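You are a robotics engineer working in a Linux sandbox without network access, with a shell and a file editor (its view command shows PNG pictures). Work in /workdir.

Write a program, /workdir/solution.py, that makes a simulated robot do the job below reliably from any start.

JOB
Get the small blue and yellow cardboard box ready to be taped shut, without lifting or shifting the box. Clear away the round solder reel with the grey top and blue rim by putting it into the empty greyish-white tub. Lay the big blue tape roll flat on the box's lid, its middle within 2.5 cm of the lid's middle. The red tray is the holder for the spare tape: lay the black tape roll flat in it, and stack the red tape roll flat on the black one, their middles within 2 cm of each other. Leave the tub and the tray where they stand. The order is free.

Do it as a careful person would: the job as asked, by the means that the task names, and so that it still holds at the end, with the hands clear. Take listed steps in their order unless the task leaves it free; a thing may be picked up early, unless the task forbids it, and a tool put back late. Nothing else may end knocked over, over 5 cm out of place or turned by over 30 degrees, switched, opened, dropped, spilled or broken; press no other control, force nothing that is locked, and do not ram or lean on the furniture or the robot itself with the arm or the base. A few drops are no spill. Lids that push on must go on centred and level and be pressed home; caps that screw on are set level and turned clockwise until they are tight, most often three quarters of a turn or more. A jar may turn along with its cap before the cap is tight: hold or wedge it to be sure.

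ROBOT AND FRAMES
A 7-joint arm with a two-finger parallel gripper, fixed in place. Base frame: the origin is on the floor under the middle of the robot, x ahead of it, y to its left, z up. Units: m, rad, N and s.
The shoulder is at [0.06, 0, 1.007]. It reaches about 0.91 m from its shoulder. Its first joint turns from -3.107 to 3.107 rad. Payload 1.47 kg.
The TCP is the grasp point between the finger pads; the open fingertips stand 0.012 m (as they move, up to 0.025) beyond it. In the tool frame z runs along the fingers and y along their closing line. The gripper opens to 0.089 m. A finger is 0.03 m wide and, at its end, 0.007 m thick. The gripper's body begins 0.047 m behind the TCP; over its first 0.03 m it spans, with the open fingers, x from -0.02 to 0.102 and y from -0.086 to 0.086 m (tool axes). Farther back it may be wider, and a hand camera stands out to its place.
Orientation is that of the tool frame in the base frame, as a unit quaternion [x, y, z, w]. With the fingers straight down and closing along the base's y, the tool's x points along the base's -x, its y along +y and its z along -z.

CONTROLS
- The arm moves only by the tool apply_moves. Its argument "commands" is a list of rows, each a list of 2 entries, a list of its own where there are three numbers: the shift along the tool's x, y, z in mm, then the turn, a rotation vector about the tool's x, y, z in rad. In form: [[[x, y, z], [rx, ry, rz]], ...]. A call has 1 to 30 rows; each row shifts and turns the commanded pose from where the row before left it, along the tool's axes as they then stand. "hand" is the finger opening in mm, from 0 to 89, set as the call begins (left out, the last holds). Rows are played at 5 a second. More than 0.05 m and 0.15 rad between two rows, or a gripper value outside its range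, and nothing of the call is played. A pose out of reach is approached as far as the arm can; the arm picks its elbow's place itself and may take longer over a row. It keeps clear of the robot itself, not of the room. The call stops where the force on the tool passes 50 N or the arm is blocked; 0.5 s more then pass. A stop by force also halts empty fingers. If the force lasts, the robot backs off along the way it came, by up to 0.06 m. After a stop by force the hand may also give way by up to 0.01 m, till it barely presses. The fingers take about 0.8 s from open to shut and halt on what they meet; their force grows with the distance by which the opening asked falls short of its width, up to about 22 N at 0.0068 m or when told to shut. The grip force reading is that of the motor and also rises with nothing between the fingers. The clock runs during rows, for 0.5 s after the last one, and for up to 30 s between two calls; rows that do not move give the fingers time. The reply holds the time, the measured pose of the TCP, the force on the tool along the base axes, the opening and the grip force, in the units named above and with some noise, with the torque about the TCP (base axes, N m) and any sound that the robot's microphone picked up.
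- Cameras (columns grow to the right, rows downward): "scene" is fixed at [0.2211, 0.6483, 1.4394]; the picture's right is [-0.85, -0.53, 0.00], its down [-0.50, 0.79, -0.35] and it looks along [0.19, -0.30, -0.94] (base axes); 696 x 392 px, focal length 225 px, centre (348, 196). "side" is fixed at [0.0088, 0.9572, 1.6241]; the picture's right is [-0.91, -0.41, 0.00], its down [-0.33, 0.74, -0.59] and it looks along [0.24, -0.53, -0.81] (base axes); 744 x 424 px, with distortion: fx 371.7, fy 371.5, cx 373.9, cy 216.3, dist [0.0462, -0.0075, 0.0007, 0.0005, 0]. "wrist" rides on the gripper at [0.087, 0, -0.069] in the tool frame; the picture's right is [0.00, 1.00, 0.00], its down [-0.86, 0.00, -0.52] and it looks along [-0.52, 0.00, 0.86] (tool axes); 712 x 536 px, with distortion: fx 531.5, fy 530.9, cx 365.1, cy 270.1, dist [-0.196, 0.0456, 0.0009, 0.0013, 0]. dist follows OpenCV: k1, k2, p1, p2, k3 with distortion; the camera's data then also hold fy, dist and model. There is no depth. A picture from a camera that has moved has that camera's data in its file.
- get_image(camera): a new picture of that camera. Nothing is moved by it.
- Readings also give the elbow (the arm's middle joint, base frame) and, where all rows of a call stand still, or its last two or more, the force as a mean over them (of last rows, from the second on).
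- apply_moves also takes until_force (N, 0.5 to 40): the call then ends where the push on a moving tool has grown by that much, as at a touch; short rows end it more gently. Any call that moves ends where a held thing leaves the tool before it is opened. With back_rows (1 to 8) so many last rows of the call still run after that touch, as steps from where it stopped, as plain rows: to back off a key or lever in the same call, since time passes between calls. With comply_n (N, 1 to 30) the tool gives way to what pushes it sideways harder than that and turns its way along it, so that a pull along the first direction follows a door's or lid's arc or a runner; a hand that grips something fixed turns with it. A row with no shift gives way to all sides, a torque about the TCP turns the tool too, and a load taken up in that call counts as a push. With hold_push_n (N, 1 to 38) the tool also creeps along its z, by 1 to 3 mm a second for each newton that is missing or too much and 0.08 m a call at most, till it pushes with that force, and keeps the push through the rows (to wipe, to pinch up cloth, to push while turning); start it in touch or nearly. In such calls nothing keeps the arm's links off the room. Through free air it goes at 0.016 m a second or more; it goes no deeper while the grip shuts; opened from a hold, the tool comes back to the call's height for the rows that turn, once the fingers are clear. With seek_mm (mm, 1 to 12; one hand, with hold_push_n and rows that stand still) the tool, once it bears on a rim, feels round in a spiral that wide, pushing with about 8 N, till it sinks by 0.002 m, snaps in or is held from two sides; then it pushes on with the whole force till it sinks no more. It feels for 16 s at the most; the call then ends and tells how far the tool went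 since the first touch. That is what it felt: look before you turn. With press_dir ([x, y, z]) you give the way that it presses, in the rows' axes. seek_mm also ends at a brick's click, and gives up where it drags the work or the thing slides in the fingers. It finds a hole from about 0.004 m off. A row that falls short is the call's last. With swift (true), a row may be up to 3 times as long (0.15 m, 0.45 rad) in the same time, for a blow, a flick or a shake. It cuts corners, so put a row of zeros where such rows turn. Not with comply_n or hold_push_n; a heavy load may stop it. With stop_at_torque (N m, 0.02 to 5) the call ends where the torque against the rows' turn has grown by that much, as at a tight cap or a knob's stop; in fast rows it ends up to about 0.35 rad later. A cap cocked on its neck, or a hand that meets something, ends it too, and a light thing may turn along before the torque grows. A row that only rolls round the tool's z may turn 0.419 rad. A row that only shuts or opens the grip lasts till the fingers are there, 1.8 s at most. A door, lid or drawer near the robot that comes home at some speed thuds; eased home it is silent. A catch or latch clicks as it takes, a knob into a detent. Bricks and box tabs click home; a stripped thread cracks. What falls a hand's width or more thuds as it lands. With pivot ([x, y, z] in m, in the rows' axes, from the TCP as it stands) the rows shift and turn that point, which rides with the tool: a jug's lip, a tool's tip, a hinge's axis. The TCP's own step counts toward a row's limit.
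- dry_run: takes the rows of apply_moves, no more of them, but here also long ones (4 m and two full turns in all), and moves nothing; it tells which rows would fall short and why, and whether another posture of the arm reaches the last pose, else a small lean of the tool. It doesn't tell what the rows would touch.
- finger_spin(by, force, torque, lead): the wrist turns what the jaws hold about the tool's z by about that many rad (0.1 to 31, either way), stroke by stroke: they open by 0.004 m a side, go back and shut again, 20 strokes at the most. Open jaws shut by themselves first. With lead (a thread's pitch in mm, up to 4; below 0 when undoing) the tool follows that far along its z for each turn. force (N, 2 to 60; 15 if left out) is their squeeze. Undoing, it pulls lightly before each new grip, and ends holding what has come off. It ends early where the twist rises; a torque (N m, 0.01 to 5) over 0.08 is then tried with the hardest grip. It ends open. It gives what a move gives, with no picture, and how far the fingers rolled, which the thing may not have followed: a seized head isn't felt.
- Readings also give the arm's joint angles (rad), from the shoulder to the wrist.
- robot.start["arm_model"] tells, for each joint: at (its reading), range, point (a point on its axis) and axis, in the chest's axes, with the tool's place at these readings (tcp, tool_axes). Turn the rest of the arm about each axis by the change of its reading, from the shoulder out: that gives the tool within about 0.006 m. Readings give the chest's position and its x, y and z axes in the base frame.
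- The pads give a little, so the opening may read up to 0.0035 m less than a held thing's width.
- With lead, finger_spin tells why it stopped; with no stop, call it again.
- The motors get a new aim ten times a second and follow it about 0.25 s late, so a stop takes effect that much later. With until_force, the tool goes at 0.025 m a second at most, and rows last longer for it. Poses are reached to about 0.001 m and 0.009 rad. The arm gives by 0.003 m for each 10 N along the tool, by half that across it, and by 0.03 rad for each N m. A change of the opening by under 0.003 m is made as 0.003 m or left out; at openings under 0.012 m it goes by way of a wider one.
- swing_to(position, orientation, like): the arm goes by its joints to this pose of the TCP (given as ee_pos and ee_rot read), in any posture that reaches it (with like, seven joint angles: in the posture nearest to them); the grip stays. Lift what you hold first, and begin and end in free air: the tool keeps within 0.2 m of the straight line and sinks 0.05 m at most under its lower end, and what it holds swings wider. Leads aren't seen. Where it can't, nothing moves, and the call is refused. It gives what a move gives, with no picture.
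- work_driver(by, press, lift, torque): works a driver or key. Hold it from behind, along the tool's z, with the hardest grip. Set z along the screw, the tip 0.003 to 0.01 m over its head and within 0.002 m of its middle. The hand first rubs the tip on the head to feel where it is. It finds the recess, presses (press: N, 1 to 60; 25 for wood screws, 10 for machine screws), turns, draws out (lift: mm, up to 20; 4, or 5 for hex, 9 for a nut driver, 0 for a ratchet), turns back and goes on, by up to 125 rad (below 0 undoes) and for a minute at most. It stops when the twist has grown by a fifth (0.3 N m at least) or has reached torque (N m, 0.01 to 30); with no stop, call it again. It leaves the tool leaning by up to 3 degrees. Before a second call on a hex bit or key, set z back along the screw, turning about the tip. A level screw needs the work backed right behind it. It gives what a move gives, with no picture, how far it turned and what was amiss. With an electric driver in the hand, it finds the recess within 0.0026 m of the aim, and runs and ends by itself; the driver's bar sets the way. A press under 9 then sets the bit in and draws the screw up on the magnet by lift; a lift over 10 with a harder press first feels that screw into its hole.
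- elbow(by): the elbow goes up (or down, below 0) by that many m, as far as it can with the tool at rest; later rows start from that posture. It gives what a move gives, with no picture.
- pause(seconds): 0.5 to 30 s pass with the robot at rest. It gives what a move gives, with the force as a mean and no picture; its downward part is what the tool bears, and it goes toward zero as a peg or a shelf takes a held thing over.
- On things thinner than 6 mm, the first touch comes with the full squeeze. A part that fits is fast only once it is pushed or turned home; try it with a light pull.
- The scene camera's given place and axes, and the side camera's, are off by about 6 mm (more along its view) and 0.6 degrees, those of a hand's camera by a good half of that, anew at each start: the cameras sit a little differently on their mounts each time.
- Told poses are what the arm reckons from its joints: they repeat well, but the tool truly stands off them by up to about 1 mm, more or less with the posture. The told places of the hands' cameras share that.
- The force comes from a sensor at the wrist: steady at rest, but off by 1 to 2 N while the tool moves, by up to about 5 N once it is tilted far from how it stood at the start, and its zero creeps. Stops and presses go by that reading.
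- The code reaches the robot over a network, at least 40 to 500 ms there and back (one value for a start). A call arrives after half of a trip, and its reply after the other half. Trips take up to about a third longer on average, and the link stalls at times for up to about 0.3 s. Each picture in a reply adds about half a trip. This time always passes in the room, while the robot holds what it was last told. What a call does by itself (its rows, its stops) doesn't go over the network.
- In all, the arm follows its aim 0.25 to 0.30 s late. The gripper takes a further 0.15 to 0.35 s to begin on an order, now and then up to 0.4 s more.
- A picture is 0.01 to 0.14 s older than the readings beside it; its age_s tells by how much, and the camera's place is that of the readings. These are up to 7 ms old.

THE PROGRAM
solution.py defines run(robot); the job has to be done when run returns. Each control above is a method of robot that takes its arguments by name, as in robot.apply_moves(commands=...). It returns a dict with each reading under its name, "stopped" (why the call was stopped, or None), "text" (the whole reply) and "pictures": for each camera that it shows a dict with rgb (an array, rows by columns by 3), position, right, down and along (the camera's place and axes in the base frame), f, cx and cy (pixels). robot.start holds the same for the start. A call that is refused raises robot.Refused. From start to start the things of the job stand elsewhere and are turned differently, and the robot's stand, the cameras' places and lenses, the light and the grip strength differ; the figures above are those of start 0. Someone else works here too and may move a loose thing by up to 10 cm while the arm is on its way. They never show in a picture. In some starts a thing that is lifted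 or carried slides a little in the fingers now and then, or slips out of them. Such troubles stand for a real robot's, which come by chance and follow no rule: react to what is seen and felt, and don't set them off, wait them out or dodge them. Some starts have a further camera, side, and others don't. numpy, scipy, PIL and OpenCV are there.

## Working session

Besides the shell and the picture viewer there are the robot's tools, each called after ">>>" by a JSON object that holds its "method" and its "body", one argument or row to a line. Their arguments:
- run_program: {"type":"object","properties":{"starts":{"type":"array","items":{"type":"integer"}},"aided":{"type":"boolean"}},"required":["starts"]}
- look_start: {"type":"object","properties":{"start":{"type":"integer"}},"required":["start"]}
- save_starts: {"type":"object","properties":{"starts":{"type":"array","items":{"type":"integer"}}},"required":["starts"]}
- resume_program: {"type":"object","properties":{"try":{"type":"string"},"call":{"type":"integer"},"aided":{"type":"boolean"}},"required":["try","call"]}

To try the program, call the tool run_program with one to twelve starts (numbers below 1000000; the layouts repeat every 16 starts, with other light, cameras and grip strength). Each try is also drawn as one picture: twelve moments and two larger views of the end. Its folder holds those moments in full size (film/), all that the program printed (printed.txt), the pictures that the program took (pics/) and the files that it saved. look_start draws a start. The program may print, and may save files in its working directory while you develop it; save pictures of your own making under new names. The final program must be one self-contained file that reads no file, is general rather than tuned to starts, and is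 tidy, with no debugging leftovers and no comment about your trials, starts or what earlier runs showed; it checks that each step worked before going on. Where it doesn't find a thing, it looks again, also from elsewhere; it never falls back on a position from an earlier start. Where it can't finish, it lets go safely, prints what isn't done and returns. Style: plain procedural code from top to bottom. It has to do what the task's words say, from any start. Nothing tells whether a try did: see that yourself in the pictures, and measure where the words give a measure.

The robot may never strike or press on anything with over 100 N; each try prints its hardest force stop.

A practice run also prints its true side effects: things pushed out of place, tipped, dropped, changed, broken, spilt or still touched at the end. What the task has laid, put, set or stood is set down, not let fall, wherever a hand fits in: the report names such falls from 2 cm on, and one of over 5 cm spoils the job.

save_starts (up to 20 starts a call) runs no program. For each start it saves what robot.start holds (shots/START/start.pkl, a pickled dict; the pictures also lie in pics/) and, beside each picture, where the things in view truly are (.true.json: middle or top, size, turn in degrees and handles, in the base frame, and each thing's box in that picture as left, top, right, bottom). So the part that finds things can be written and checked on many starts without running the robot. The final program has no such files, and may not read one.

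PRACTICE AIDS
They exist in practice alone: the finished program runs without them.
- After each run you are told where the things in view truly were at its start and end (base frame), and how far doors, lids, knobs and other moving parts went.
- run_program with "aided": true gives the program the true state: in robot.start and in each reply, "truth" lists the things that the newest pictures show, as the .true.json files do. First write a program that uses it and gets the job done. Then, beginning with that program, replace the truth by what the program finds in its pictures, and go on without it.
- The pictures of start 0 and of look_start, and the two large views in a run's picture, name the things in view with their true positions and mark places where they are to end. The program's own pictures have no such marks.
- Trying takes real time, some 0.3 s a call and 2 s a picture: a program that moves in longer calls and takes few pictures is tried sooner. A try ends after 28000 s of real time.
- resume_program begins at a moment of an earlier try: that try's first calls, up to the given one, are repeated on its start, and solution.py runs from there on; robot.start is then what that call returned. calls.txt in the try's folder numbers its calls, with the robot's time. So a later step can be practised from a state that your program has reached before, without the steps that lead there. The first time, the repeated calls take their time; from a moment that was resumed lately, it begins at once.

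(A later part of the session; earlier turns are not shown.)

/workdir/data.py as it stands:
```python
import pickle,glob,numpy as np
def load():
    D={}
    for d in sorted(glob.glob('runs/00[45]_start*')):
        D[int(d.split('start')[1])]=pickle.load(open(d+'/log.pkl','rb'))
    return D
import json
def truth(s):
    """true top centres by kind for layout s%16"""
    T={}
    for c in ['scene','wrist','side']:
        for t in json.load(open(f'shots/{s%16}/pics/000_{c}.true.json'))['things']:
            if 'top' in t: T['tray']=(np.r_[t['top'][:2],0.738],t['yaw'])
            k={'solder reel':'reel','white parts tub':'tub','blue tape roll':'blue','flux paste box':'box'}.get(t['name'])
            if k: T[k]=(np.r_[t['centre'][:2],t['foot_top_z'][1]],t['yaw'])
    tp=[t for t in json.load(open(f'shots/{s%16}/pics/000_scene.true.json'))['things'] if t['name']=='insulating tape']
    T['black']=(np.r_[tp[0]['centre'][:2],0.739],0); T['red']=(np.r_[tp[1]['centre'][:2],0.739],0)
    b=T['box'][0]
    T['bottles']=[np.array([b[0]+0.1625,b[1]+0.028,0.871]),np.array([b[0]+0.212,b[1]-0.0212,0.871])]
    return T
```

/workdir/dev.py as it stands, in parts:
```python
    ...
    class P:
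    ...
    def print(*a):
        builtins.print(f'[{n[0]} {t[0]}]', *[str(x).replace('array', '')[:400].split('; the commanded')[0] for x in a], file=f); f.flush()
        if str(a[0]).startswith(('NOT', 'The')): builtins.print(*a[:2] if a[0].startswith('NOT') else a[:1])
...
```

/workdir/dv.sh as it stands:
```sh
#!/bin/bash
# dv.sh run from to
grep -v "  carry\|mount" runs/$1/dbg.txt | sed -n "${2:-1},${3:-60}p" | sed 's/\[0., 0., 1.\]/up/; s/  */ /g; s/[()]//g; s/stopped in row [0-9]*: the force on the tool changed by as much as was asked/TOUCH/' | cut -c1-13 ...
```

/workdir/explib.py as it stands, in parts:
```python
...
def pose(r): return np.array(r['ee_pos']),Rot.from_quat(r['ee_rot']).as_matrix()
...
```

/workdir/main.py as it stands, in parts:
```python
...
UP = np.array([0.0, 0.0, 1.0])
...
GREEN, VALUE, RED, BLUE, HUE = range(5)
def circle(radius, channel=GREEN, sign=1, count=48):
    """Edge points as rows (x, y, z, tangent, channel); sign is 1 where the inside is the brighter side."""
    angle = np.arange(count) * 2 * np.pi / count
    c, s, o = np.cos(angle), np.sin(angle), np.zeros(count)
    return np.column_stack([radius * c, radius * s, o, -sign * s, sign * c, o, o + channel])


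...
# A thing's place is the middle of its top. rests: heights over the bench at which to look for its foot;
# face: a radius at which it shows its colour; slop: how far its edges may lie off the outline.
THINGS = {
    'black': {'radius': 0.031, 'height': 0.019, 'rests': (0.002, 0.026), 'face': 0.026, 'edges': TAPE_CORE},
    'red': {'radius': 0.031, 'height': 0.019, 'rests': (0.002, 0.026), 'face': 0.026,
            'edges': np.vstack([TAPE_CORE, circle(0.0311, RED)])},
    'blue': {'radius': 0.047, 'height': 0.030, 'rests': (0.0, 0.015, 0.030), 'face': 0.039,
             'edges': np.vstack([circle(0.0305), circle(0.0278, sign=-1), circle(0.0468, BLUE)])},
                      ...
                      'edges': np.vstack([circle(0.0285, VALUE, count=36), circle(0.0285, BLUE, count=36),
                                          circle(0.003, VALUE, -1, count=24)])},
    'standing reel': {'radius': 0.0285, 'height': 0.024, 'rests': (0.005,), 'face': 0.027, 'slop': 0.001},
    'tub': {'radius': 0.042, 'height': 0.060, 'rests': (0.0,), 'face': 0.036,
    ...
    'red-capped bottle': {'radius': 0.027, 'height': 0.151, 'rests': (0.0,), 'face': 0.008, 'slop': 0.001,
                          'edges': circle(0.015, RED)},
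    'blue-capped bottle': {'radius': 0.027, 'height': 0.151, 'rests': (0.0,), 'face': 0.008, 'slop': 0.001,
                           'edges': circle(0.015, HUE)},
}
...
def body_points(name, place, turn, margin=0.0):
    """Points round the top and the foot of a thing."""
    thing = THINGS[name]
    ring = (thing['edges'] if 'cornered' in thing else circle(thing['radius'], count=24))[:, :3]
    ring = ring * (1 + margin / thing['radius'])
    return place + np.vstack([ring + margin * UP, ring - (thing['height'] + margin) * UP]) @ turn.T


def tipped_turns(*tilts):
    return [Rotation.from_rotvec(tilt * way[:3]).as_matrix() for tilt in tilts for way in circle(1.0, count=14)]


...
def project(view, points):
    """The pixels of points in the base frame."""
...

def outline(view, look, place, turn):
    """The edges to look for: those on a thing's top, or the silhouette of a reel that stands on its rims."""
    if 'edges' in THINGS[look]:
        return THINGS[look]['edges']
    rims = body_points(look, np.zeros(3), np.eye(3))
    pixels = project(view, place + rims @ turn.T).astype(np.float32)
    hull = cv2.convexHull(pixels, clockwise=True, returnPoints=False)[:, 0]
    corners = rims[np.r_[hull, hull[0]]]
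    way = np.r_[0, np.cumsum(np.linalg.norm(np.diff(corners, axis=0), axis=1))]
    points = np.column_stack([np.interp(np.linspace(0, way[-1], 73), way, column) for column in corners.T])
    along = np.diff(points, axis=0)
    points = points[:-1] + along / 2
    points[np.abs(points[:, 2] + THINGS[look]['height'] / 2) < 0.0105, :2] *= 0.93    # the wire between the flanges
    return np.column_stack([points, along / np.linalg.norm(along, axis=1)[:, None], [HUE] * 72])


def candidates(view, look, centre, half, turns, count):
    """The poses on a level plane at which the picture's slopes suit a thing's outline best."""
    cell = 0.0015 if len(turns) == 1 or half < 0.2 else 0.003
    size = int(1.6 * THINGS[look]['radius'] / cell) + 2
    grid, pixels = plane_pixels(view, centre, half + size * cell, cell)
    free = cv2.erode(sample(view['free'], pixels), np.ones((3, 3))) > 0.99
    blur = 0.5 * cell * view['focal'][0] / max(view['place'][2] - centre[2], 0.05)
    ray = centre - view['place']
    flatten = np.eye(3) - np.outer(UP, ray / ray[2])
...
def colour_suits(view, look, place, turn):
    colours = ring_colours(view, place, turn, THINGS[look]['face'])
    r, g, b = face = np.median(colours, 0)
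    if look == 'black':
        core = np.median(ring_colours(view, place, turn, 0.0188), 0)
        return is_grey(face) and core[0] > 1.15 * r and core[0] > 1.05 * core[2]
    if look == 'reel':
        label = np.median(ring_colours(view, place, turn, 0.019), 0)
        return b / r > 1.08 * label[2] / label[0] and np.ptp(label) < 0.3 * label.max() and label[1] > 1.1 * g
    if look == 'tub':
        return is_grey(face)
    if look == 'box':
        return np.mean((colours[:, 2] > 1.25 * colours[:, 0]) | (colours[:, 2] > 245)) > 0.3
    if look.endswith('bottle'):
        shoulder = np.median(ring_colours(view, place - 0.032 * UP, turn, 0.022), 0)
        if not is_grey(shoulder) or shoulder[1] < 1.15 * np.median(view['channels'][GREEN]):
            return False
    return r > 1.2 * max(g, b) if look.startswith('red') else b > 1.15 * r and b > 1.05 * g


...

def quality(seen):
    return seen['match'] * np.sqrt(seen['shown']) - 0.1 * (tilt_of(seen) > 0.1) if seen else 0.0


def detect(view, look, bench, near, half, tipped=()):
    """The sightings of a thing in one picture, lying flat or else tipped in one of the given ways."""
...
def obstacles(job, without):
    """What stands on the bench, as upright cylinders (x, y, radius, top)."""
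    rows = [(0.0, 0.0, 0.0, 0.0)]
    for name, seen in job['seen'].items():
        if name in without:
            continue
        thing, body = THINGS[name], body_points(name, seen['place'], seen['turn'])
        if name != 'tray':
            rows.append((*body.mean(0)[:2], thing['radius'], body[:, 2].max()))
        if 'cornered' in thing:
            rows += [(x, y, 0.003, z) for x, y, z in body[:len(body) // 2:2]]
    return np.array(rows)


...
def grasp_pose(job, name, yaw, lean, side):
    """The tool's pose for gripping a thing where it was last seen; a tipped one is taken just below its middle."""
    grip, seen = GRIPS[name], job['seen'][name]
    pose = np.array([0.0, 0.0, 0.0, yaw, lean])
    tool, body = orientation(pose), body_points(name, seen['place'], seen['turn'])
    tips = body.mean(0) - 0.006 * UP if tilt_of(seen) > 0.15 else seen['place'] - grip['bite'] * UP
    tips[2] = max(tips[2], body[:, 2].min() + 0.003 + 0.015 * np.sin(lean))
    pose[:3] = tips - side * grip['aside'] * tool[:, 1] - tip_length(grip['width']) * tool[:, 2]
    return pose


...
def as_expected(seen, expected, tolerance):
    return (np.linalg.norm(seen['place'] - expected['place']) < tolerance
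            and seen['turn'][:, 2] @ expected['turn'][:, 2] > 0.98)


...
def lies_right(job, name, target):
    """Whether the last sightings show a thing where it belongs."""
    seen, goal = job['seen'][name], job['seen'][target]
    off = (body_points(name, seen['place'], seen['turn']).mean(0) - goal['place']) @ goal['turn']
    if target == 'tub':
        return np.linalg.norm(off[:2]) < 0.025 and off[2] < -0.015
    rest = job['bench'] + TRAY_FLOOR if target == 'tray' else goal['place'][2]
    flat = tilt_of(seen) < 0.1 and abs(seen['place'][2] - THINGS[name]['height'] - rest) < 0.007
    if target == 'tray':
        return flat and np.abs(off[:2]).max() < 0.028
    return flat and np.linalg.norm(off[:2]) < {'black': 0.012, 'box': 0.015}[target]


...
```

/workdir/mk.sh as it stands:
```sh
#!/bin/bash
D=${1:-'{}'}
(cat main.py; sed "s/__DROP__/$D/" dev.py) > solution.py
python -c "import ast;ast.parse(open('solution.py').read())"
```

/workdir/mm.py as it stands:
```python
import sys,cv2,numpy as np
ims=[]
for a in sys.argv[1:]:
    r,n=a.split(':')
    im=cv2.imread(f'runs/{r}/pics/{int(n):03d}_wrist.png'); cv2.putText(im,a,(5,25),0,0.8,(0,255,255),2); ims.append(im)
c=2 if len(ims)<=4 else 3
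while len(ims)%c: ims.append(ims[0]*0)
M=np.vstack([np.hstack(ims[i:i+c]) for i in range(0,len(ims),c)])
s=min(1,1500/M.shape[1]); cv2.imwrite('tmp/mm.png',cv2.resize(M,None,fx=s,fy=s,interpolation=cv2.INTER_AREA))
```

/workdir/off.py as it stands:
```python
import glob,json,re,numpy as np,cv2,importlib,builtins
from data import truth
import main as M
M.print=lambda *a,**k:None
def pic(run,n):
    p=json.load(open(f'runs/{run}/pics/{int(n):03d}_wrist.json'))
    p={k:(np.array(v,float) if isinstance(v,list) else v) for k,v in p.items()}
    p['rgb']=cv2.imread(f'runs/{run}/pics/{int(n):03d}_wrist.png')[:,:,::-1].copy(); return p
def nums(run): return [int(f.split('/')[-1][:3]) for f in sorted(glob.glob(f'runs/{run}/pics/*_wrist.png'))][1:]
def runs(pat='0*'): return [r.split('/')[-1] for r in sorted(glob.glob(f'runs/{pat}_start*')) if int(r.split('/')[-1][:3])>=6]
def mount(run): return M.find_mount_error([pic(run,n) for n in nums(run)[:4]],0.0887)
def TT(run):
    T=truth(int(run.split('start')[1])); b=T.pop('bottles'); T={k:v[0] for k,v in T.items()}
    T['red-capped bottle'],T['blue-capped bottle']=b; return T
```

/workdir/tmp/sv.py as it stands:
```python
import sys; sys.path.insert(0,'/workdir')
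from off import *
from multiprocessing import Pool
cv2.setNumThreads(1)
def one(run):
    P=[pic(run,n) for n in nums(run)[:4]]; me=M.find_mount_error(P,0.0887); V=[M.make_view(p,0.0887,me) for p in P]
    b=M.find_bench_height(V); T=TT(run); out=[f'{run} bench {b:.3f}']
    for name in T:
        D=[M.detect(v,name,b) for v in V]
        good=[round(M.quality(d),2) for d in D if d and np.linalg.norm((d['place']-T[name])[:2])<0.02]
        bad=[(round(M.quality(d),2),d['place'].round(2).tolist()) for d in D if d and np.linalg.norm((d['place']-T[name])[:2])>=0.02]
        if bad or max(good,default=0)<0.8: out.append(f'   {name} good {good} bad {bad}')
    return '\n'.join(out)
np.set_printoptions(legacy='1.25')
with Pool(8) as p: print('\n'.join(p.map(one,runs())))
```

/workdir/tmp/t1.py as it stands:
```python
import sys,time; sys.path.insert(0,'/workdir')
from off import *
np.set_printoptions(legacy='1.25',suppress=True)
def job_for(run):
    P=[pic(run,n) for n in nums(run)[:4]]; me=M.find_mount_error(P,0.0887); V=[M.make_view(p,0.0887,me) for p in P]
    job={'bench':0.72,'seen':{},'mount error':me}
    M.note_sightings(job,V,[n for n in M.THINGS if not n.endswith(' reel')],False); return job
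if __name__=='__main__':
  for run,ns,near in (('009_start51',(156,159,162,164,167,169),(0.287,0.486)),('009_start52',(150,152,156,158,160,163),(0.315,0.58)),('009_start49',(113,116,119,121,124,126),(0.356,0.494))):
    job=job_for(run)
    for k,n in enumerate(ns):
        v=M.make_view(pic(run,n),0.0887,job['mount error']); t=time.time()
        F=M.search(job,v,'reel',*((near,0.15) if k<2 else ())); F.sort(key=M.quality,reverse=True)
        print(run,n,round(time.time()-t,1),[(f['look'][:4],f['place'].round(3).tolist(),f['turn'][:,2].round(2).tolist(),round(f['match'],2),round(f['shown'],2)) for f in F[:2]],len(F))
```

View /workdir/tmp/mm.png

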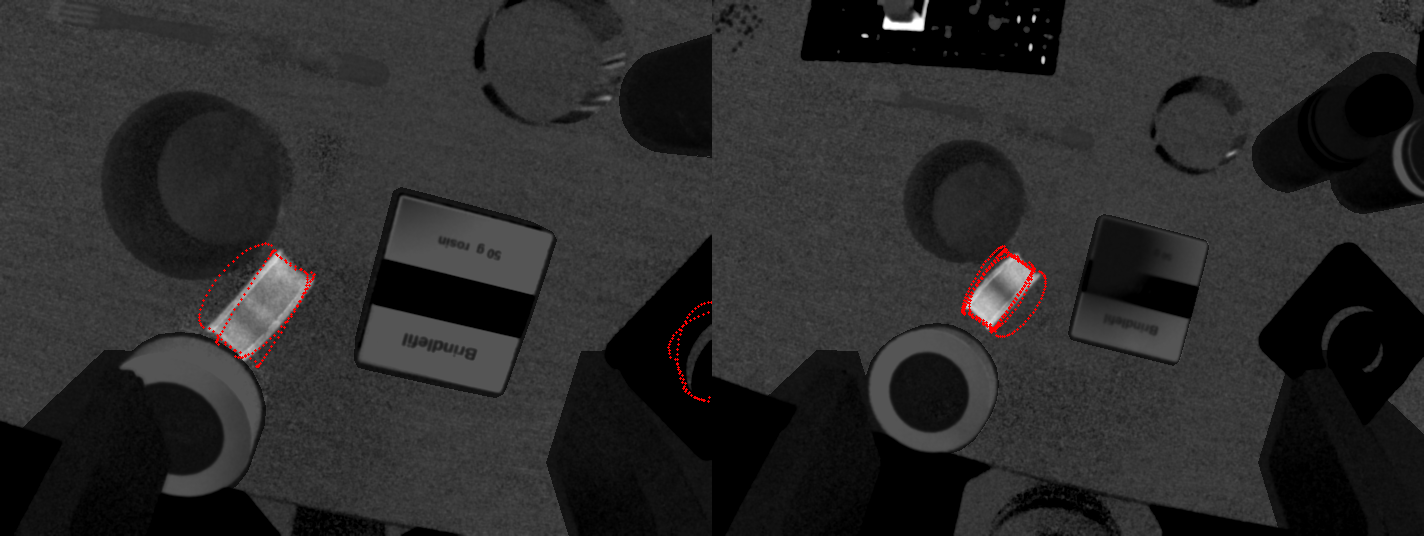

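```bash
cd /workdir && python - <<'E'
s=open('main.py').read()
def rep(old,new):
    global s
    assert s.count(old)==1,old
    s=s.replace(old,new)
rep("circle(1.0, count=14)","circle(1.0, count=19)")
rep("circle(0.003, VALUE, -1, count=24)","circle(0.0027, VALUE, -1, count=24)")
rep('''def quality(seen):''','''def middle_of(seen):
    return seen['place'] - THINGS[seen['look']]['height'] / 2 * seen['turn'][:, 2]


def quality(seen):''')
rep("""    return (np.linalg.norm(seen['place'] - expected['place']) < tolerance
            and seen['turn'][:, 2] @ expected['turn'][:, 2] > 0.98)
""","""    return (np.linalg.norm(middle_of(seen) - middle_of(expected)) < tolerance
            and abs(seen['turn'][:, 2] @ expected['turn'][:, 2]) > 0.98)
""")
rep("rows.append((*body.mean(0)[:2], thing['radius']","rows.append((*middle_of(seen)[:2], thing['radius']")
rep("tips = body.mean(0) - 0.006 * UP","tips = middle_of(seen) - 0.006 * UP")
rep("off = (body_points(name, seen['place'], seen['turn']).mean(0) - goal['place'])","off = (middle_of(seen) - goal['place'])")
open('main.py','w').write(s)
E
python tmp/t1.py | grep -v "52 \|\[\] 0"; python - <<'E'
import re
s=open('/workdir/tmp/sv.py').read()
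s=s.replace("D=[M.detect(v,name,b) for v in V]","D=[max(M.detect(v,name,b,None,0.38),key=M.quality,default=None) for v in V]").replace("out=[f'{run} bench {b:.3f}']","out=[]").replace("f'   {name} good","f'{run} {name} good").replace("print('\\n'.join(p.map(one,runs())))","print('\\n'.join(x for x in p.map(one,runs()) if x))").replace("Pool(8)","Pool(2)")
open('/workdir/tmp/sv.py','w').write(s)
E
python tmp/sv.py
```

```text
009_start51 156 3.4 [('uptu', [0.244, 0.535, 0.744], [0.0, 0.0, 1.0], 0.9, 1.0)] 1
009_start51 159 3.6 [('uptu', [0.244, 0.535, 0.746], [0.0, 0.0, 1.0], 0.83, 1.0)] 1
009_start51 162 5.5 [('uptu', [0.239, 0.534, 0.747], [0.0, 0.0, 1.0], 0.98, 0.9)] 1
009_start51 164 5.5 [('uptu', [0.243, 0.537, 0.747], [0.0, 0.0, 1.0], 0.89, 1.0)] 1
009_start51 167 5.3 [('uptu', [0.246, 0.538, 0.748], [0.0, 0.0, 1.0], 1.0, 0.69), ('uptu', [0.254, 0.532, 0.763], [0.0, 0.0, 1.0], 0.85, 0.69)] 2
009_start49 113 6.4 [('stan', [0.303, 0.496, 0.749], [0.27, -0.96, 0.01], 0.99, 0.94)] 1
009_start49 116 6.1 [('stan', [0.303, 0.497, 0.744], [0.27, -0.96, -0.01], 0.97, 1.0), ('stan', [0.297, 0.52, 0.744], [-0.27, 0.96, 0.01], 0.97, 1.0)] 3
009_start49 121 9.5 [('stan', [0.303, 0.495, 0.746], [0.27, -0.96, 0.02], 0.96, 1.0), ('stan', [0.304, 0.495, 0.748], [0.26, -0.97, 0.02], 0.81, 1.0)] 2
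006_start32 tray good [] bad []
006_start32 blue-capped bottle good [0.73] bad []
007_start33 tray good [] bad []
007_start33 blue-capped bottle good [0.69] bad []
007_start34 tray good [] bad []
007_start34 blue-capped bottle good [0.62] bad []
007_start35 tray good [] bad []
007_start36 tray good [] bad []
007_start36 blue-capped bottle good [0.65] bad []
007_start37 tray good [] bad []
007_start37 blue-capped bottle good [0.69] bad []
007_start38 tray good [] bad []
007_start38 blue-capped bottle good [0.73] bad []
007_start39 tray good [] bad []
007_start40 tray good [] bad []
008_start41 tray good [] bad []
008_start41 blue-capped bottle good [0.65] bad []
008_start42 tray good [] bad []
008_start43 tray good [] bad []
008_start43 blue-capped bottle good [0.67] bad []
008_start44 tray good [] bad []
008_start44 blue-capped bottle good [0.67] bad []
008_start45 tray good [] bad []
008_start45 blue-capped bottle good [0.67] bad []
008_start46 tray good [] bad []
008_start46 blue-capped bottle good [0.67, 0.54] bad []
008_start47 reel good [0.79, 0.79] bad []
008_start47 tray good [] bad []
008_start47 blue-capped bottle good [0.65] bad []
008_start48 reel good [0.64, 0.75] bad []
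008_start48 tray good [] bad []
008_start48 blue-capped bottle good [0.67] bad []
009_start49 tray good [] bad []
009_start50 tray good [] bad []
009_start51 reel good [0.67] bad []
009_start51 tray good [] bad []
009_start51 blue-capped bottle good [0.67] bad []
009_start52 tray good [] bad []
009_start52 blue-capped bottle good [0.67] bad []
```

```bash
cd /workdir && python - <<'E'
s=open('main.py').read()
def rep(old,new):
    global s
    assert s.count(old)==1,old
    s=s.replace(old,new)
def block(start,end,new):
    global s
    a=s.index(start); b=s.index(end,a)
    s=s[:a]+new+s[b:]
rep("if look.startswith('red') else","if look.startswith(('red', 'tray')) else")
rep("""'rests': (0.005,), 'face': 0.027, 'slop': 0.001},""","""'rests': (0.005,), 'face': 0.027, 'slop': 0.001,
                      'drum': (0.0285, 0.024, 0.0265, HUE)},""")
rep("'edges': circle(0.015, RED)}","'drum': (0.015, 0.016, 0.015, RED)}")
rep("'edges': circle(0.015, HUE)}","'drum': (0.015, 0.016, 0.015, HUE)}")
rep("""slop: how far its edges may lie off the outline.
""","""slop: how far the picture's edges may lie off its outline.
# It is known by the edges on its top, or else by the silhouette of a drum (radius, length, waist, channel).
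""")
block("def outline(","def candidates(",'''def outline(view, look, place, turn):
    """A thing's edges as this camera would see them at a pose."""
    if 'edges' in THINGS[look]:
        return THINGS[look]['edges']
    radius, length, waist, channel = THINGS[look]['drum']
    rims = np.vstack([circle(radius)[:, :3], circle(radius)[:, :3] - length * UP])
    pixels = project(view, place + rims @ turn.T).astype(np.float32)
    hull = cv2.convexHull(pixels, clockwise=True, returnPoints=False)[:, 0]
    corners = rims[np.r_[hull, hull[0]]]
    way = np.r_[0, np.cumsum(np.linalg.norm(np.diff(corners, axis=0), axis=1))]
    points = np.column_stack([np.interp(np.linspace(0, way[-1], 73), way, column) for column in corners.T])
    along = np.diff(points, axis=0)
    points = points[:-1] + along / 2
    points[np.abs(points[:, 2] + length / 2) < 0.44 * length, :2] *= waist / radius
    return np.column_stack([points, along / np.linalg.norm(along, axis=1)[:, None], np.full(72, channel)])


''')
open('main.py','w').write(s)
E
python tmp/sv.py
```

```text
007_start34 blue-capped bottle good [0.79, 0.71] bad []
007_start36 tray good [0.85, 1.0, 0.6] bad [(0.5, [0.37, 0.82, 0.74])]
008_start47 reel good [0.79, 0.79] bad []
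008_start48 reel good [0.64, 0.75] bad []
009_start51 reel good [0.67] bad []
```

```bash
cd /workdir && ./mk.sh "{'black':(-0.085,-0.03),'red':(-0.07,-0.02),'reel':(0.025,0.07),'blue':(-0.09,-0.03)}"
```

```text
(no output)
```

>>> {"method": "run_program", "body": {
  "starts": [49,50,51,52],
  "aided": true
}}

```text
start 49: the program ran to its end; ended at 779 s after 361 calls; force stops 0; side effects: none; picture: runs/010_start49/film.png
truly, at the start (base frame, m): solder reel middle [0.389, 0.46, 0.762], turned 135.0 degrees; white parts tub middle [0.326, 0.556, 0.75], turned 170.0 degrees; blue tape roll middle [0.213, 0.473, 0.735], turned -130.0 degrees; flux paste box middle [0.389, 0.46, 0.735], turned 135.0 degrees; insulating tape middle [0.716, 0.142, 0.729], turned 8.0 degrees; red parts tray top [0.518, 0.335, 0.724], turned 17.0 degrees; insulating tape middle [0.718, 0.353, 0.729], turned -161.0 degrees; lid middle [0.552, 0.488, 0.863], turned -45.0 degrees; lid middle [0.601, 0.438, 0.863], turned -45.0 degrees; alcohol bottle middle [0.552, 0.488, 0.794], turned -45.0 degrees; distilled water bottle middle [0.601, 0.438, 0.794], turned -45.0 degrees; red parts tray middle [0.518, 0.335, 0.729], turned 17.0 degrees; glass dish middle [0.493, 0.542, 0.737], turned 135.0 degrees
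truly, at the end (base frame, m): solder reel middle [0.348, 0.518, 0.732], turned 47.0 degrees; white parts tub middle [0.313, 0.591, 0.75], turned -180.0 degrees; blue tape roll middle [0.391, 0.46, 0.765], turned 117.0 degrees; flux paste box middle [0.391, 0.46, 0.735], turned 135.0 degrees; insulating tape middle [0.536, 0.318, 0.733], turned 1.0 degrees; red parts tray top [0.518, 0.335, 0.724], turned 17.0 degrees; insulating tape middle [0.536, 0.317, 0.752], turned -172.0 degrees; lid middle [0.552, 0.488, 0.863], turned -45.0 degrees; lid middle [0.601, 0.438, 0.863], turned -45.0 degrees; alcohol bottle middle [0.552, 0.488, 0.794], turned -45.0 degrees; glass dish middle [0.493, 0.542, 0.737], turned 135.0 degrees; distilled water bottle middle [0.601, 0.438, 0.794], turned -45.0 degrees; board scrubbing brush middle [0.351, 0.641, 0.728], turned 135.0 degrees; red parts tray middle [0.518, 0.335, 0.729], turned 17.0 degrees; smoky plastic pot middle [0.598, 0.644, 0.745], turned 135.0 degrees; transistor packet middle [0.643, 0.559, 0.728], turned 135.0 degrees
The black left the fingers.
The red left the fingers.
The reel left the fingers.
The blue left the fingers.
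NOT done: put the solder reel into the tub

start 50: the program ran to its end; ended at 242 s after 161 calls; force stops 0; side effects: insulating tape was let fall 4 cm into its place; picture: runs/010_start50/film.png
truly, at the start (base frame, m): solder reel middle [0.354, 0.566, 0.762], turned 135.0 degrees; white parts tub middle [0.083, 0.752, 0.75], turned 105.0 degrees; blue tape roll middle [0.268, 0.647, 0.735], turned 55.0 degrees; flux paste box middle [0.354, 0.566, 0.735], turned 135.0 degrees; insulating tape middle [0.701, 0.231, 0.729], turned -60.0 degrees; red parts tray top [0.402, 0.425, 0.724], turned 39.0 degrees; insulating tape middle [0.648, 0.095, 0.729], turned 32.0 degrees
truly, at the end (base frame, m): solder reel middle [0.079, 0.749, 0.736], turned 74.0 degrees; white parts tub middle [0.084, 0.752, 0.75], turned 104.0 degrees; blue tape roll middle [0.354, 0.564, 0.765], turned 42.0 degrees; flux paste box middle [0.355, 0.565, 0.735], turned 136.0 degrees; insulating tape middle [0.414, 0.406, 0.733], turned -30.0 degrees; red parts tray top [0.402, 0.426, 0.724], turned 39.0 degrees; insulating tape middle [0.413, 0.405, 0.752], turned 160.0 degrees; lid middle [0.516, 0.594, 0.863], turned -45.0 degrees; lid middle [0.566, 0.544, 0.863], turned -45.0 degrees; alcohol bottle middle [0.516, 0.594, 0.794], turned -45.0 degrees; glass dish middle [0.458, 0.648, 0.737], turned 135.0 degrees; distilled water bottle middle [0.566, 0.544, 0.794], turned -45.0 degrees; red parts tray middle [0.402, 0.426, 0.729], turned 39.0 degrees; board scrubbing brush middle [0.316, 0.747, 0.728], turned 135.0 degrees; smoky plastic pot middle [0.562, 0.75, 0.745], turned 135.0 degrees; transistor packet middle [0.608, 0.665, 0.728], turned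 135.0 degrees
truly, parts that move: wire clip jaw turns from 0 (shut) to 26 (open) degrees: -0 at the start, -0 to -0 on the way, -0 at the end
The black left the fingers.
The red left the fingers.
The reel left the fingers.
The blue left the fingers.

start 51: the program ran to its end; ended at 403 s after 211 calls; force stops 0; side effects: none; picture: runs/010_start51/film.png
truly, at the start (base frame, m): solder reel middle [0.318, 0.46, 0.762], turned 135.0 degrees; white parts tub middle [0.074, 0.753, 0.75], turned 112.0 degrees; blue tape roll middle [0.129, 0.594, 0.735], turned 38.0 degrees; flux paste box middle [0.318, 0.46, 0.735], turned 135.0 degrees; insulating tape middle [0.626, 0.112, 0.729], turned 15.0 degrees; red parts tray top [0.409, 0.362, 0.724], turned -152.0 degrees; insulating tape middle [0.501, 0.218, 0.729], turned 176.0 degrees
truly, at the end (base frame, m): solder reel middle [0.075, 0.753, 0.736], turned -85.0 degrees; white parts tub middle [0.074, 0.753, 0.75], turned 112.0 degrees; blue tape roll middle [0.318, 0.46, 0.765], turned 96.0 degrees; flux paste box middle [0.318, 0.46, 0.735], turned 135.0 degrees; insulating tape middle [0.401, 0.385, 0.733], turned -59.0 degrees; red parts tray top [0.401, 0.384, 0.724], turned -153.0 degrees; insulating tape middle [0.4, 0.386, 0.752], turned -159.0 degrees; lid middle [0.481, 0.488, 0.863], turned -45.0 degrees; lid middle [0.53, 0.438, 0.863], turned -45.0 degrees; alcohol bottle middle [0.481, 0.488, 0.794], turned -45.0 degrees; glass dish middle [0.422, 0.542, 0.737], turned 135.0 degrees; red parts tray middle [0.401, 0.384, 0.729], turned -153.0 degrees; distilled water bottle middle [0.53, 0.438, 0.794], turned -45.0 degrees; board scrubbing brush middle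 [0.281, 0.641, 0.728], turned 135.0 degrees; smoky plastic pot middle [0.527, 0.644, 0.745], turned 135.0 degrees; transistor packet middle [0.573, 0.559, 0.728], turned 135.0 degrees
truly, parts that move: wire clip jaw turns from 0 (shut) to 26 (open) degrees: -0 at the start, -0 to -0 on the way, -0 at the end; temperature dial turns from -120 (shut) to 120 (open) degrees: -120 at the start, -120 to -120 on the way, -120 at the end
The black left the fingers.
The red left the fingers.
The red left the fingers.
The reel left the fingers.
The blue left the fingers.

start 52: the program ran to its end; ended at 285 s after 172 calls; force stops 0; side effects: red tape tipped; insulating tape was let fall 3 cm into its place; picture: runs/010_start52/film.png
truly, at the start (base frame, m): solder reel middle [0.354, 0.566, 0.762], turned 135.0 degrees; white parts tub middle [0.071, 0.808, 0.75], turned 61.0 degrees; blue tape roll middle [0.088, 0.652, 0.735], turned -33.0 degrees; flux paste box middle [0.354, 0.566, 0.735], turned 135.0 degrees; insulating tape middle [0.614, 0.461, 0.729], turned 128.0 degrees; red parts tray top [0.397, 0.385, 0.724], turned -148.0 degrees; insulating tape middle [0.558, 0.226, 0.729], turned 88.0 degrees; lid middle [0.566, 0.544, 0.863], turned -45.0 degrees; red parts tray middle [0.397, 0.385, 0.729], turned -148.0 degrees; lid middle [0.516, 0.594, 0.863], turned -45.0 degrees; distilled water bottle middle [0.566, 0.544, 0.794], turned -45.0 degrees; alcohol bottle middle [0.516, 0.594, 0.794], turned -45.0 degrees
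truly, at the end (base frame, m): solder reel middle [0.072, 0.805, 0.736], turned 164.0 degrees; white parts tub middle [0.071, 0.807, 0.75], turned 61.0 degrees; blue tape roll middle [0.355, 0.564, 0.765], turned -147.0 degrees; flux paste box middle [0.355, 0.565, 0.735], turned 135.0 degrees; insulating tape middle [0.411, 0.369, 0.733], turned 79.0 degrees; red parts tray top [0.398, 0.384, 0.724], turned -148.0 degrees; insulating tape middle [0.411, 0.369, 0.752], turned 26.0 degrees; lid middle [0.516, 0.594, 0.863], turned -45.0 degrees; lid middle [0.566, 0.544, 0.863], turned -45.0 degrees; alcohol bottle middle [0.516, 0.594, 0.794], turned -45.0 degrees; glass dish middle [0.458, 0.648, 0.737], turned 135.0 degrees; distilled water bottle middle [0.566, 0.544, 0.794], turned -45.0 degrees; board scrubbing brush middle [0.316, 0.747, 0.728], turned 135.0 degrees; red parts tray middle [0.398, 0.384, 0.729], turned -148.0 degrees; scorched short fuse middle [0.351, 0.786, 0.725], turned 143.0 degrees; smoky plastic pot middle [0.562, 0.75, 0.745], turned 135.0 degrees
truly, parts that move: wire clip jaw turns from 0 (shut) to 26 (open) degrees: -0 at the start, -0 to -0 on the way, -0 at the end
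The black left the fingers.
The red left the fingers.
The reel left the fingers.
The blue left the fingers.
```

```bash
cd /workdir && echo 51; ./dv.sh 010_start51 9 42 | cut -c1-110; echo 49; ./dv.sh 010_start49 14 46| cut -c1-110; echo 52; ./dv.sh 010_start52 5 18| cut -c1-110
```

```text
51
[34 68.2] sight black: 'blac', [0.4255, 0.3921, 0.749 ], [-0.21, -0.14, 0.97], 1.0, 1.0
[37 73.2] sight black: 'blac', [0.4255, 0.3917, 0.7492], [-0.21, -0.14, 0.97], 1.0, 1.0
[43 81.6] hold black: [0.0022 0.0003 0.0037] [ 0.02 0.01 -1. ] 0.99, 1.0 0.0603
[43 81.6] sight tray: 'tray', [0.4007, 0.3841, 0.7371], up, 1.0, 0.65
[46 84.7] hold black: [0.0023 0.0003 0.0037] [ 0.02 0.01 -1. ] 0.98, 1.0 0.0603
[46 84.7] sight tray: 'tray', [0.4005, 0.3841, 0.7369], up, 1.0, 0.62
[49 93.8] lowered [ 0.2 0.5 -0.1] [0.0, -0.1, 0.1] 0.0603 TOUCH
[55 103.8] sight black: 'blac', [0.4002, 0.3852, 0.7429], up, 1.0, 1.0
[55 103.8] plan red: [0.46 0. 0. ] clear 0.069
[60 110.8] sight red: 'red', [0.5002, 0.2175, 0.7389], up, 0.98, 1.0
[63 115.4] sight red: None
[63 115.4] grip failed True None 0.0795 None
[68 124.2] sight red: 'red', [0.4348, 0.2111, 0.7392], up, 0.96, 1.0
[68 124.2] plan red: [0.51 0. 0. ] clear 0.056
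[73 130.5] sight red: 'red', [0.4348, 0.2097, 0.7387], up, 0.99, 1.0
[76 135.0] sight red: 'red', [0.4347, 0.2098, 0.7386], up, 0.97, 1.0
[82 146.3] The red left the fingers. [0.41 0.33 0.804 1.34 0.003] 0.0 dropped on purpose
[86 152.3] sight red: 'red', [0.4204, 0.3098, 0.7517], [ 0.19, -0.4 , 0.9 ], 0.91, 1.0
[86 152.3] plan red: [1.93 0.35 0. ] clear 0.011
[91 163.0] sight red: 'red', [0.4208, 0.3092, 0.7507], [ 0.19, -0.4 , 0.9 ], 0.91, 1.0
[94 168.2] sight red: 'red', [0.4213, 0.3092, 0.7504], [ 0.19, -0.4 , 0.9 ], 0.91, 1.0
[97 173.2] !! stopped in row 3: the held thing left the tool; the commande [0.2, 0.1, -0.3] 0.0492 []
[97 173.2] The red left the fingers. [0.42 0.307 0.8 1.934 0.355] 0.0492 stopped in row 3: the held thing left
[101 180.7] sight red: 'red', [0.4222, 0.3091, 0.7508], [ 0.18, -0.38, 0.91], 0.92, 1.0
[101 180.7] plan red: [1.93 0.35 0. ] clear 0.01
[106 192.0] sight red: 'red', [0.4222, 0.3086, 0.7502], [ 0.18, -0.38, 0.91], 0.91, 1.0
[109 197.3] sight red: 'red', [0.4225, 0.3086, 0.7497], [ 0.18, -0.38, 0.91], 0.92, 1.0
[114 204.5] hold red: [0.0004 0.0007 0.0056] [-0.08 0.04 -1. ] 0.9, 0.88 0.0615
[114 204.5] sight black: 'blac', [0.4013, 0.3845, 0.7431], up, 1.0, 0.58
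[117 211.2] lowered [ 1.1 0.8 -0.7] [-0.2, -0.2, 0.5] 0.0609 TOUCH
[123 220.8] sight red: 'red', [0.3998, 0.3861, 0.7617], up, 0.87, 1.0
[123 220.8] plan reel: [1.59 0.25 0. ] clear 0.017
[128 228.0] sight reel: 'reel', [0.3183, 0.4596, 0.7739], up, 0.93, 1.0
[131 232.2] sight reel: 'reel', [0.3184, 0.4596, 0.7738], up, 0.88, 1.0
49
[57 112.8] sight red: 'red', [0.5483, 0.3031, 0.7616], up, 0.87, 1.0
[62 119.8] hold red: [ 0.0018 -0.0001 0.0064] [ 0. -0. -1.] 0.9, 0.88 0.0616
[62 119.8] sight black: 'blac', [0.5352, 0.3172, 0.7428], up, 1.0, 0.62
[65 127.1] lowered [ 0.1 -0.1 -0.1] [-0.1, -0.3, 0.4] 0.0608 TOUCH
[71 136.1] sight red: 'red', [0.5341, 0.3162, 0.7616], up, 0.88, 1.0
[71 136.1] plan reel: [1.3 0. 0. ] clear 0.024
[76 144.1] sight reel: 'reel', [0.3879, 0.4584, 0.7739], up, 0.95, 1.0
[79 148.9] sight reel: 'reel', [0.3879, 0.4584, 0.7739], up, 0.92, 1.0
[85 160.2] The reel left the fingers. [0.348 0.505 0.839 1.198 0.004] 0.0 dropped on purpose
[89 165.8] sight reel: 'reel', [0.347 , 0.5164, 0.7439], up, 0.97, 1.0
[89 165.8] plan reel: [2.11 0. 0. ] clear 0.009
[94 175.1] sight reel: 'reel', [0.3482, 0.5164, 0.7437], up, 0.84, 1.0
[97 179.9] sight reel: None
[97 179.9] grip failed True None 0.0756 None
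[102 195.1] sight reel: 'reel', [0.3472, 0.5166, 0.7436], up, 0.95, 1.0
[102 195.1] plan reel: [2.11 0. 0. ] clear 0.009
[107 204.4] sight reel: 'reel', [0.3484, 0.5164, 0.7436], up, 0.85, 1.0
[110 209.2] sight reel: None
[110 209.2] grip failed True None 0.0756 None
[115 225.0] sight reel: 'reel', [0.3472, 0.5165, 0.7434], up, 0.94, 1.0
[115 225.0] plan reel: [2.11 0. 0. ] clear 0.009
[120 234.1] sight reel: 'reel', [0.3482, 0.5164, 0.7437], up, 0.84, 1.0
[123 239.1] sight reel: None
[123 239.1] grip failed True None 0.0756 None
[128 254.7] sight reel: 'reel', [0.3472, 0.5165, 0.7433], up, 0.93, 1.0
[128 254.7] plan reel: [2.11 0. 0. ] clear 0.009
[133 263.6] sight reel: 'reel', [0.3482, 0.5163, 0.7436], up, 0.83, 1.0
[136 268.5] sight reel: None
[136 268.5] grip failed True None 0.0756 None
[141 284.3] sight reel: 'reel', [0.3469, 0.5166, 0.7436], up, 0.91, 1.0
[141 284.3] plan reel: [2.11 0. 0. ] clear 0.009
[146 293.4] sight reel: 'reel', [0.3484, 0.5165, 0.7438], up, 0.84, 1.0
[149 298.3] sight reel: None
52
[27 56.1] The black left the fingers. [0.42 0.367 0.789 0.849 0.197] 0.0 dropped on purpose
[31 60.7] sight black: 'blac', [0.4103, 0.367 , 0.7424], up, 1.0, 1.0
[31 60.7] plan red: [0.42 0. 0. ] clear 0.096
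[36 67.0] sight red: 'red', [0.5569, 0.225 , 0.7382], up, 1.0, 1.0
[39 71.4] sight red: 'red', [0.557 , 0.225 , 0.7381], up, 0.98, 1.0
[45 81.5] The red left the fingers. [0.418 0.341 0.805 0.764 0.003] 0.0 dropped on purpose
[49 86.3] sight red: 'red', [0.4557, 0.2673, 0.739 ], up, 0.99, 1.0
[49 86.3] plan red: [-0.45 0. 0. ] clear 0.03
[54 94.3] sight red: 'red', [0.4552, 0.2689, 0.7383], up, 0.94, 1.0
[57 98.5] sight red: 'red', [0.4554, 0.2688, 0.7384], up, 0.92, 1.0
[62 106.5] hold red: [-0.0005 -0.0001 0.0061] [ 0. -0. -1.] 0.96, 0.89 0.0612
[62 106.5] sight black: 'blac', [0.4098, 0.3676, 0.7423], up, 1.0, 0.62
[65 113.1] lowered [ 0.4 0.7 -0.2] [0.0, -0.2, 0.9] 0.0612 TOUCH
[71 120.5] sight red: 'red', [0.4107, 0.3672, 0.761 ], up, 0.88, 1.0
```

```bash
cd /workdir && python - <<'E'
from off import *
print(nums('010_start49')[14:26], nums('010_start51')[4:12])
E
python - <<'E'
import glob,re,numpy as np
for r in ('010_start51','010_start52','010_start49'):
    J=[];P=[]
    for l in open(f'/workdir/runs/{r}/joints.txt'):
        m=re.findall(r'\[(.*?)\]',l)
        if len(m)==2: J.append(eval(m[0]));P.append(eval(m[1]))
    J=np.array(J);P=np.array(P); az=np.arctan2(P[:,1],P[:,0]-0.06)
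    print(r,J.min(0),J.max(0))
    for sg in (0,1,-1): print(sg, np.abs(az-J[:,6]+sg*J[:,4]-P[:,3]).max().round(2),end='; ')
    print()
E
```

```text
[90, 96, 100, 111, 117, 121, 127, 133, 136, 142, 148, 151] [14, 20, 24, 36, 42, 46, 54, 57]
010_start51 [ 0.62 -0.36 -0.9   0.91 -0.13  0.16 -2.13] [2.1  1.06 0.07 2.39 1.02 1.27 1.69]
0 0.91; 1 1.93; -1 0.31; 
010_start52 [ 0.36 -0.14 -0.13  0.9  -0.44  0.14 -2.43] [1.39 1.12 0.59 2.32 0.11 1.42 1.06]
0 0.32; 1 0.74; -1 0.23; 
010_start49 [ 0.28 -0.15 -0.29  0.87 -0.21  0.22 -2.35] [1.15 1.11 0.49 2.36 0.59 1.41 0.4 ]
0 0.56; 1 1.15; -1 0.08; 
```

```bash
cd /workdir && python mm.py 010_start49:117 010_start49:121 010_start51:54 010_start51:69 2>/dev/null || python mm.py 010_start49:117 010_start49:121 010_start51:54 010_start51:57; grep -n "" runs/010_start51/dbg.txt | sed -n 9,16p | cut -c1-150
```

```text
9:[27 58.0] !! None [0.5, 0.2, -0.3] 0.0888 ['heard: thud']
10:[29 60.6]   sight black: ('blac', ([0.4257, 0.393 , 0.7477]), ([-0.21, -0.14,  0.97]), 1.0, 1.0)
11:[29 60.6]   plan black: [0.47 0.3  0.  ] clear 0.002
12:[34 68.2]   sight black: ('blac', ([0.4255, 0.3921, 0.749 ]), ([-0.21, -0.14,  0.97]), 1.0, 1.0)
13:[37 73.2]   sight black: ('blac', ([0.4255, 0.3917, 0.7492]), ([-0.21, -0.14,  0.97]), 1.0, 1.0)
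14:[39 76.8]   carry [0.423 0.391 0.795 0.472 0.298]
15:[40 78.2]   carry [0.406 0.376 0.795 0.472 0.298]
16:[41 79.4]   carry [0.389 0.362 0.795 0.02  0.048]
```

View /workdir/tmp/mm.png

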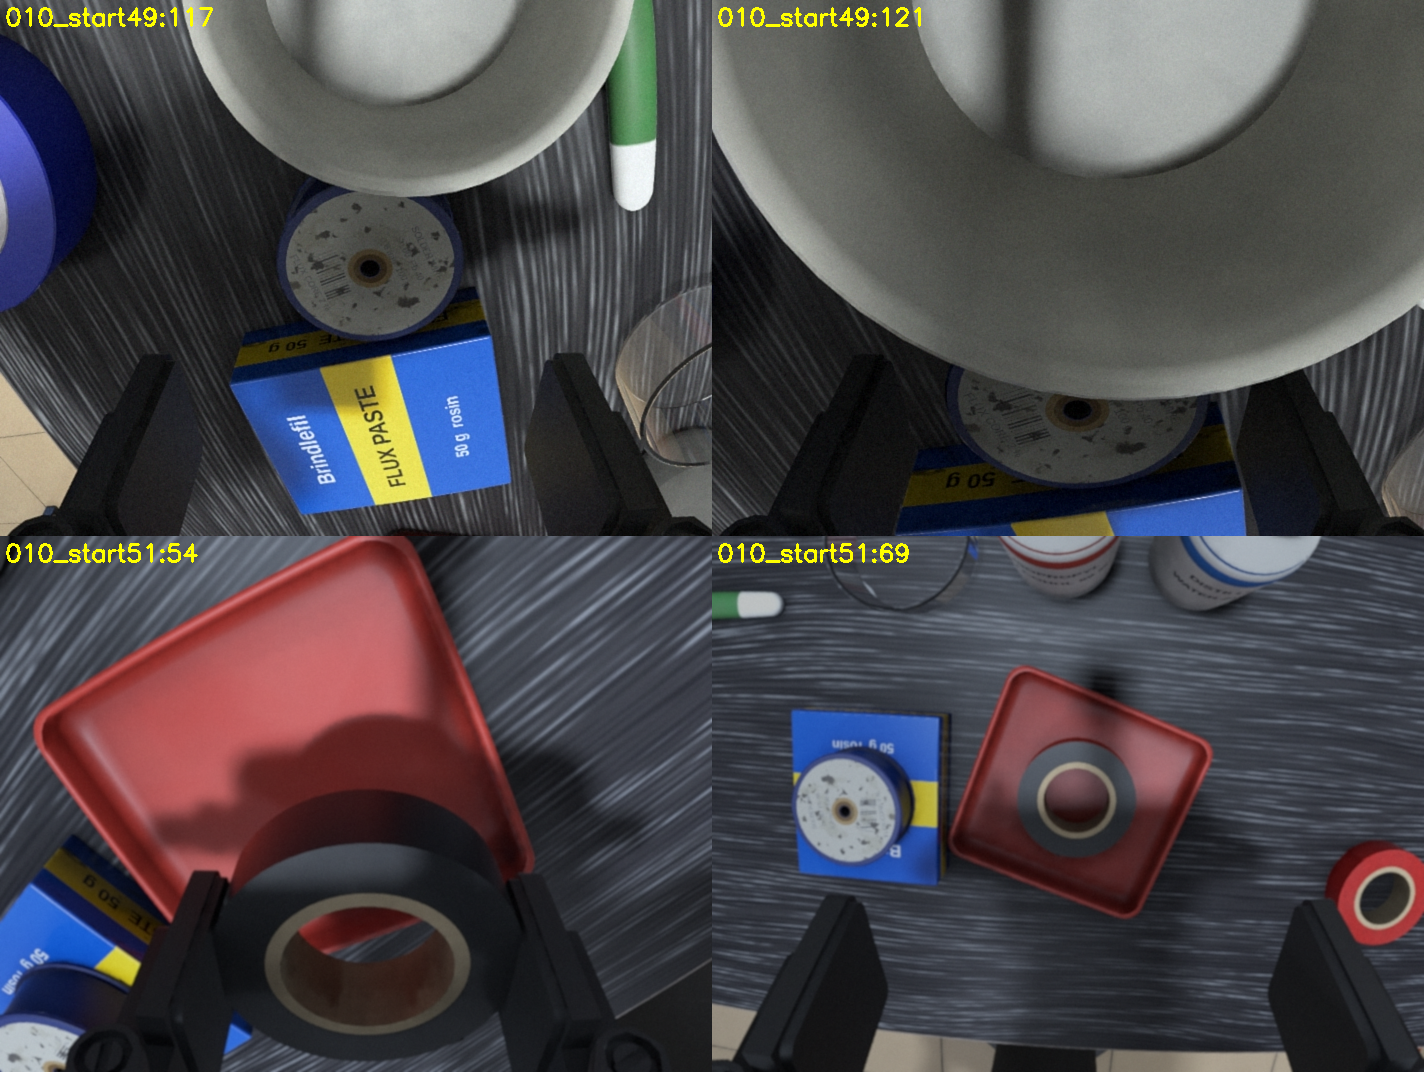

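```bash
cd /workdir && sed -n 1,8p runs/010_start51/dbg.txt | cut -c1-420; grep -h "  carry" runs/00[678]*/dbg.txt runs/010*/dbg.txt | awk -F'[][]' '{split($4,a," "); print int(a[3]*100)}' | sort -n | uniq -c; grep -h "hold" runs/00[678]*/dbg.txt | awk -F'[][]' '{split($6,a," "); print $3, a[2]}' | sort | uniq -c | sort -k1 -n -r | tail -12
```

```text
[9 14.8] mount [-0.0031 -0.0001  0.0021] bench 0.712 {'black': [0.625, 0.113, 0.733], 'red': [0.498, 0.219, 0.736], 'blue': [0.126, 0.594, 0.756], 'reel': [0.316, 0.46, 0.769], 'tub': [0.074, 0.753, 0.779], 'box': [0.316, 0.46, 0.746], 'tray': [0.408, 0.365, 0.739], 'red-capped bottle': [0.481, 0.491, 0.866], 'blue-capped bottle': [0.53, 0.44, 0.868]}
[11 30.0]   sight tray: ('tray', ([0.4084, 0.3624, 0.7378]), ([0., 0., 1.]), 1.0, 1.0)
[11 30.0]   plan black: [0.2 0.  0. ] clear 0.087
[16 37.9]   sight black: ('blac', ([0.6261, 0.1116, 0.739 ]), ([0., 0., 1.]), 1.0, 1.0)
[19 42.5]   sight black: ('blac', ([0.6261, 0.1116, 0.7388]), ([0., 0., 1.]), 1.0, 1.0)
[21 46.1]   carry [0.626 0.112 0.79  0.202 0.002]
[22 47.5]   carry [0.393 0.362 0.79  0.02  0.   ]
[25 54.3] The black left the fingers. [ 0.446  0.306  0.79   0.058 -0.002] 0.0189 dropped on purpose
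     17 78
     77 79
     50 80
     14 81
     22 82
      2 83
     25 84
      2 90
      2 91
      4    hold reel:  0.
      4    hold red:  -0.
      4    hold blue:  0.01
      3    hold reel:  0.01
      3    hold red:  0.01
      3    hold blue:  0.
      3    hold blue:  -0.01
      2    hold reel:  -0.01
      2    hold red:  -0.01
      2    hold black:  0.01
      2    hold black:  -0.01
      1    hold blue:  0.02
```

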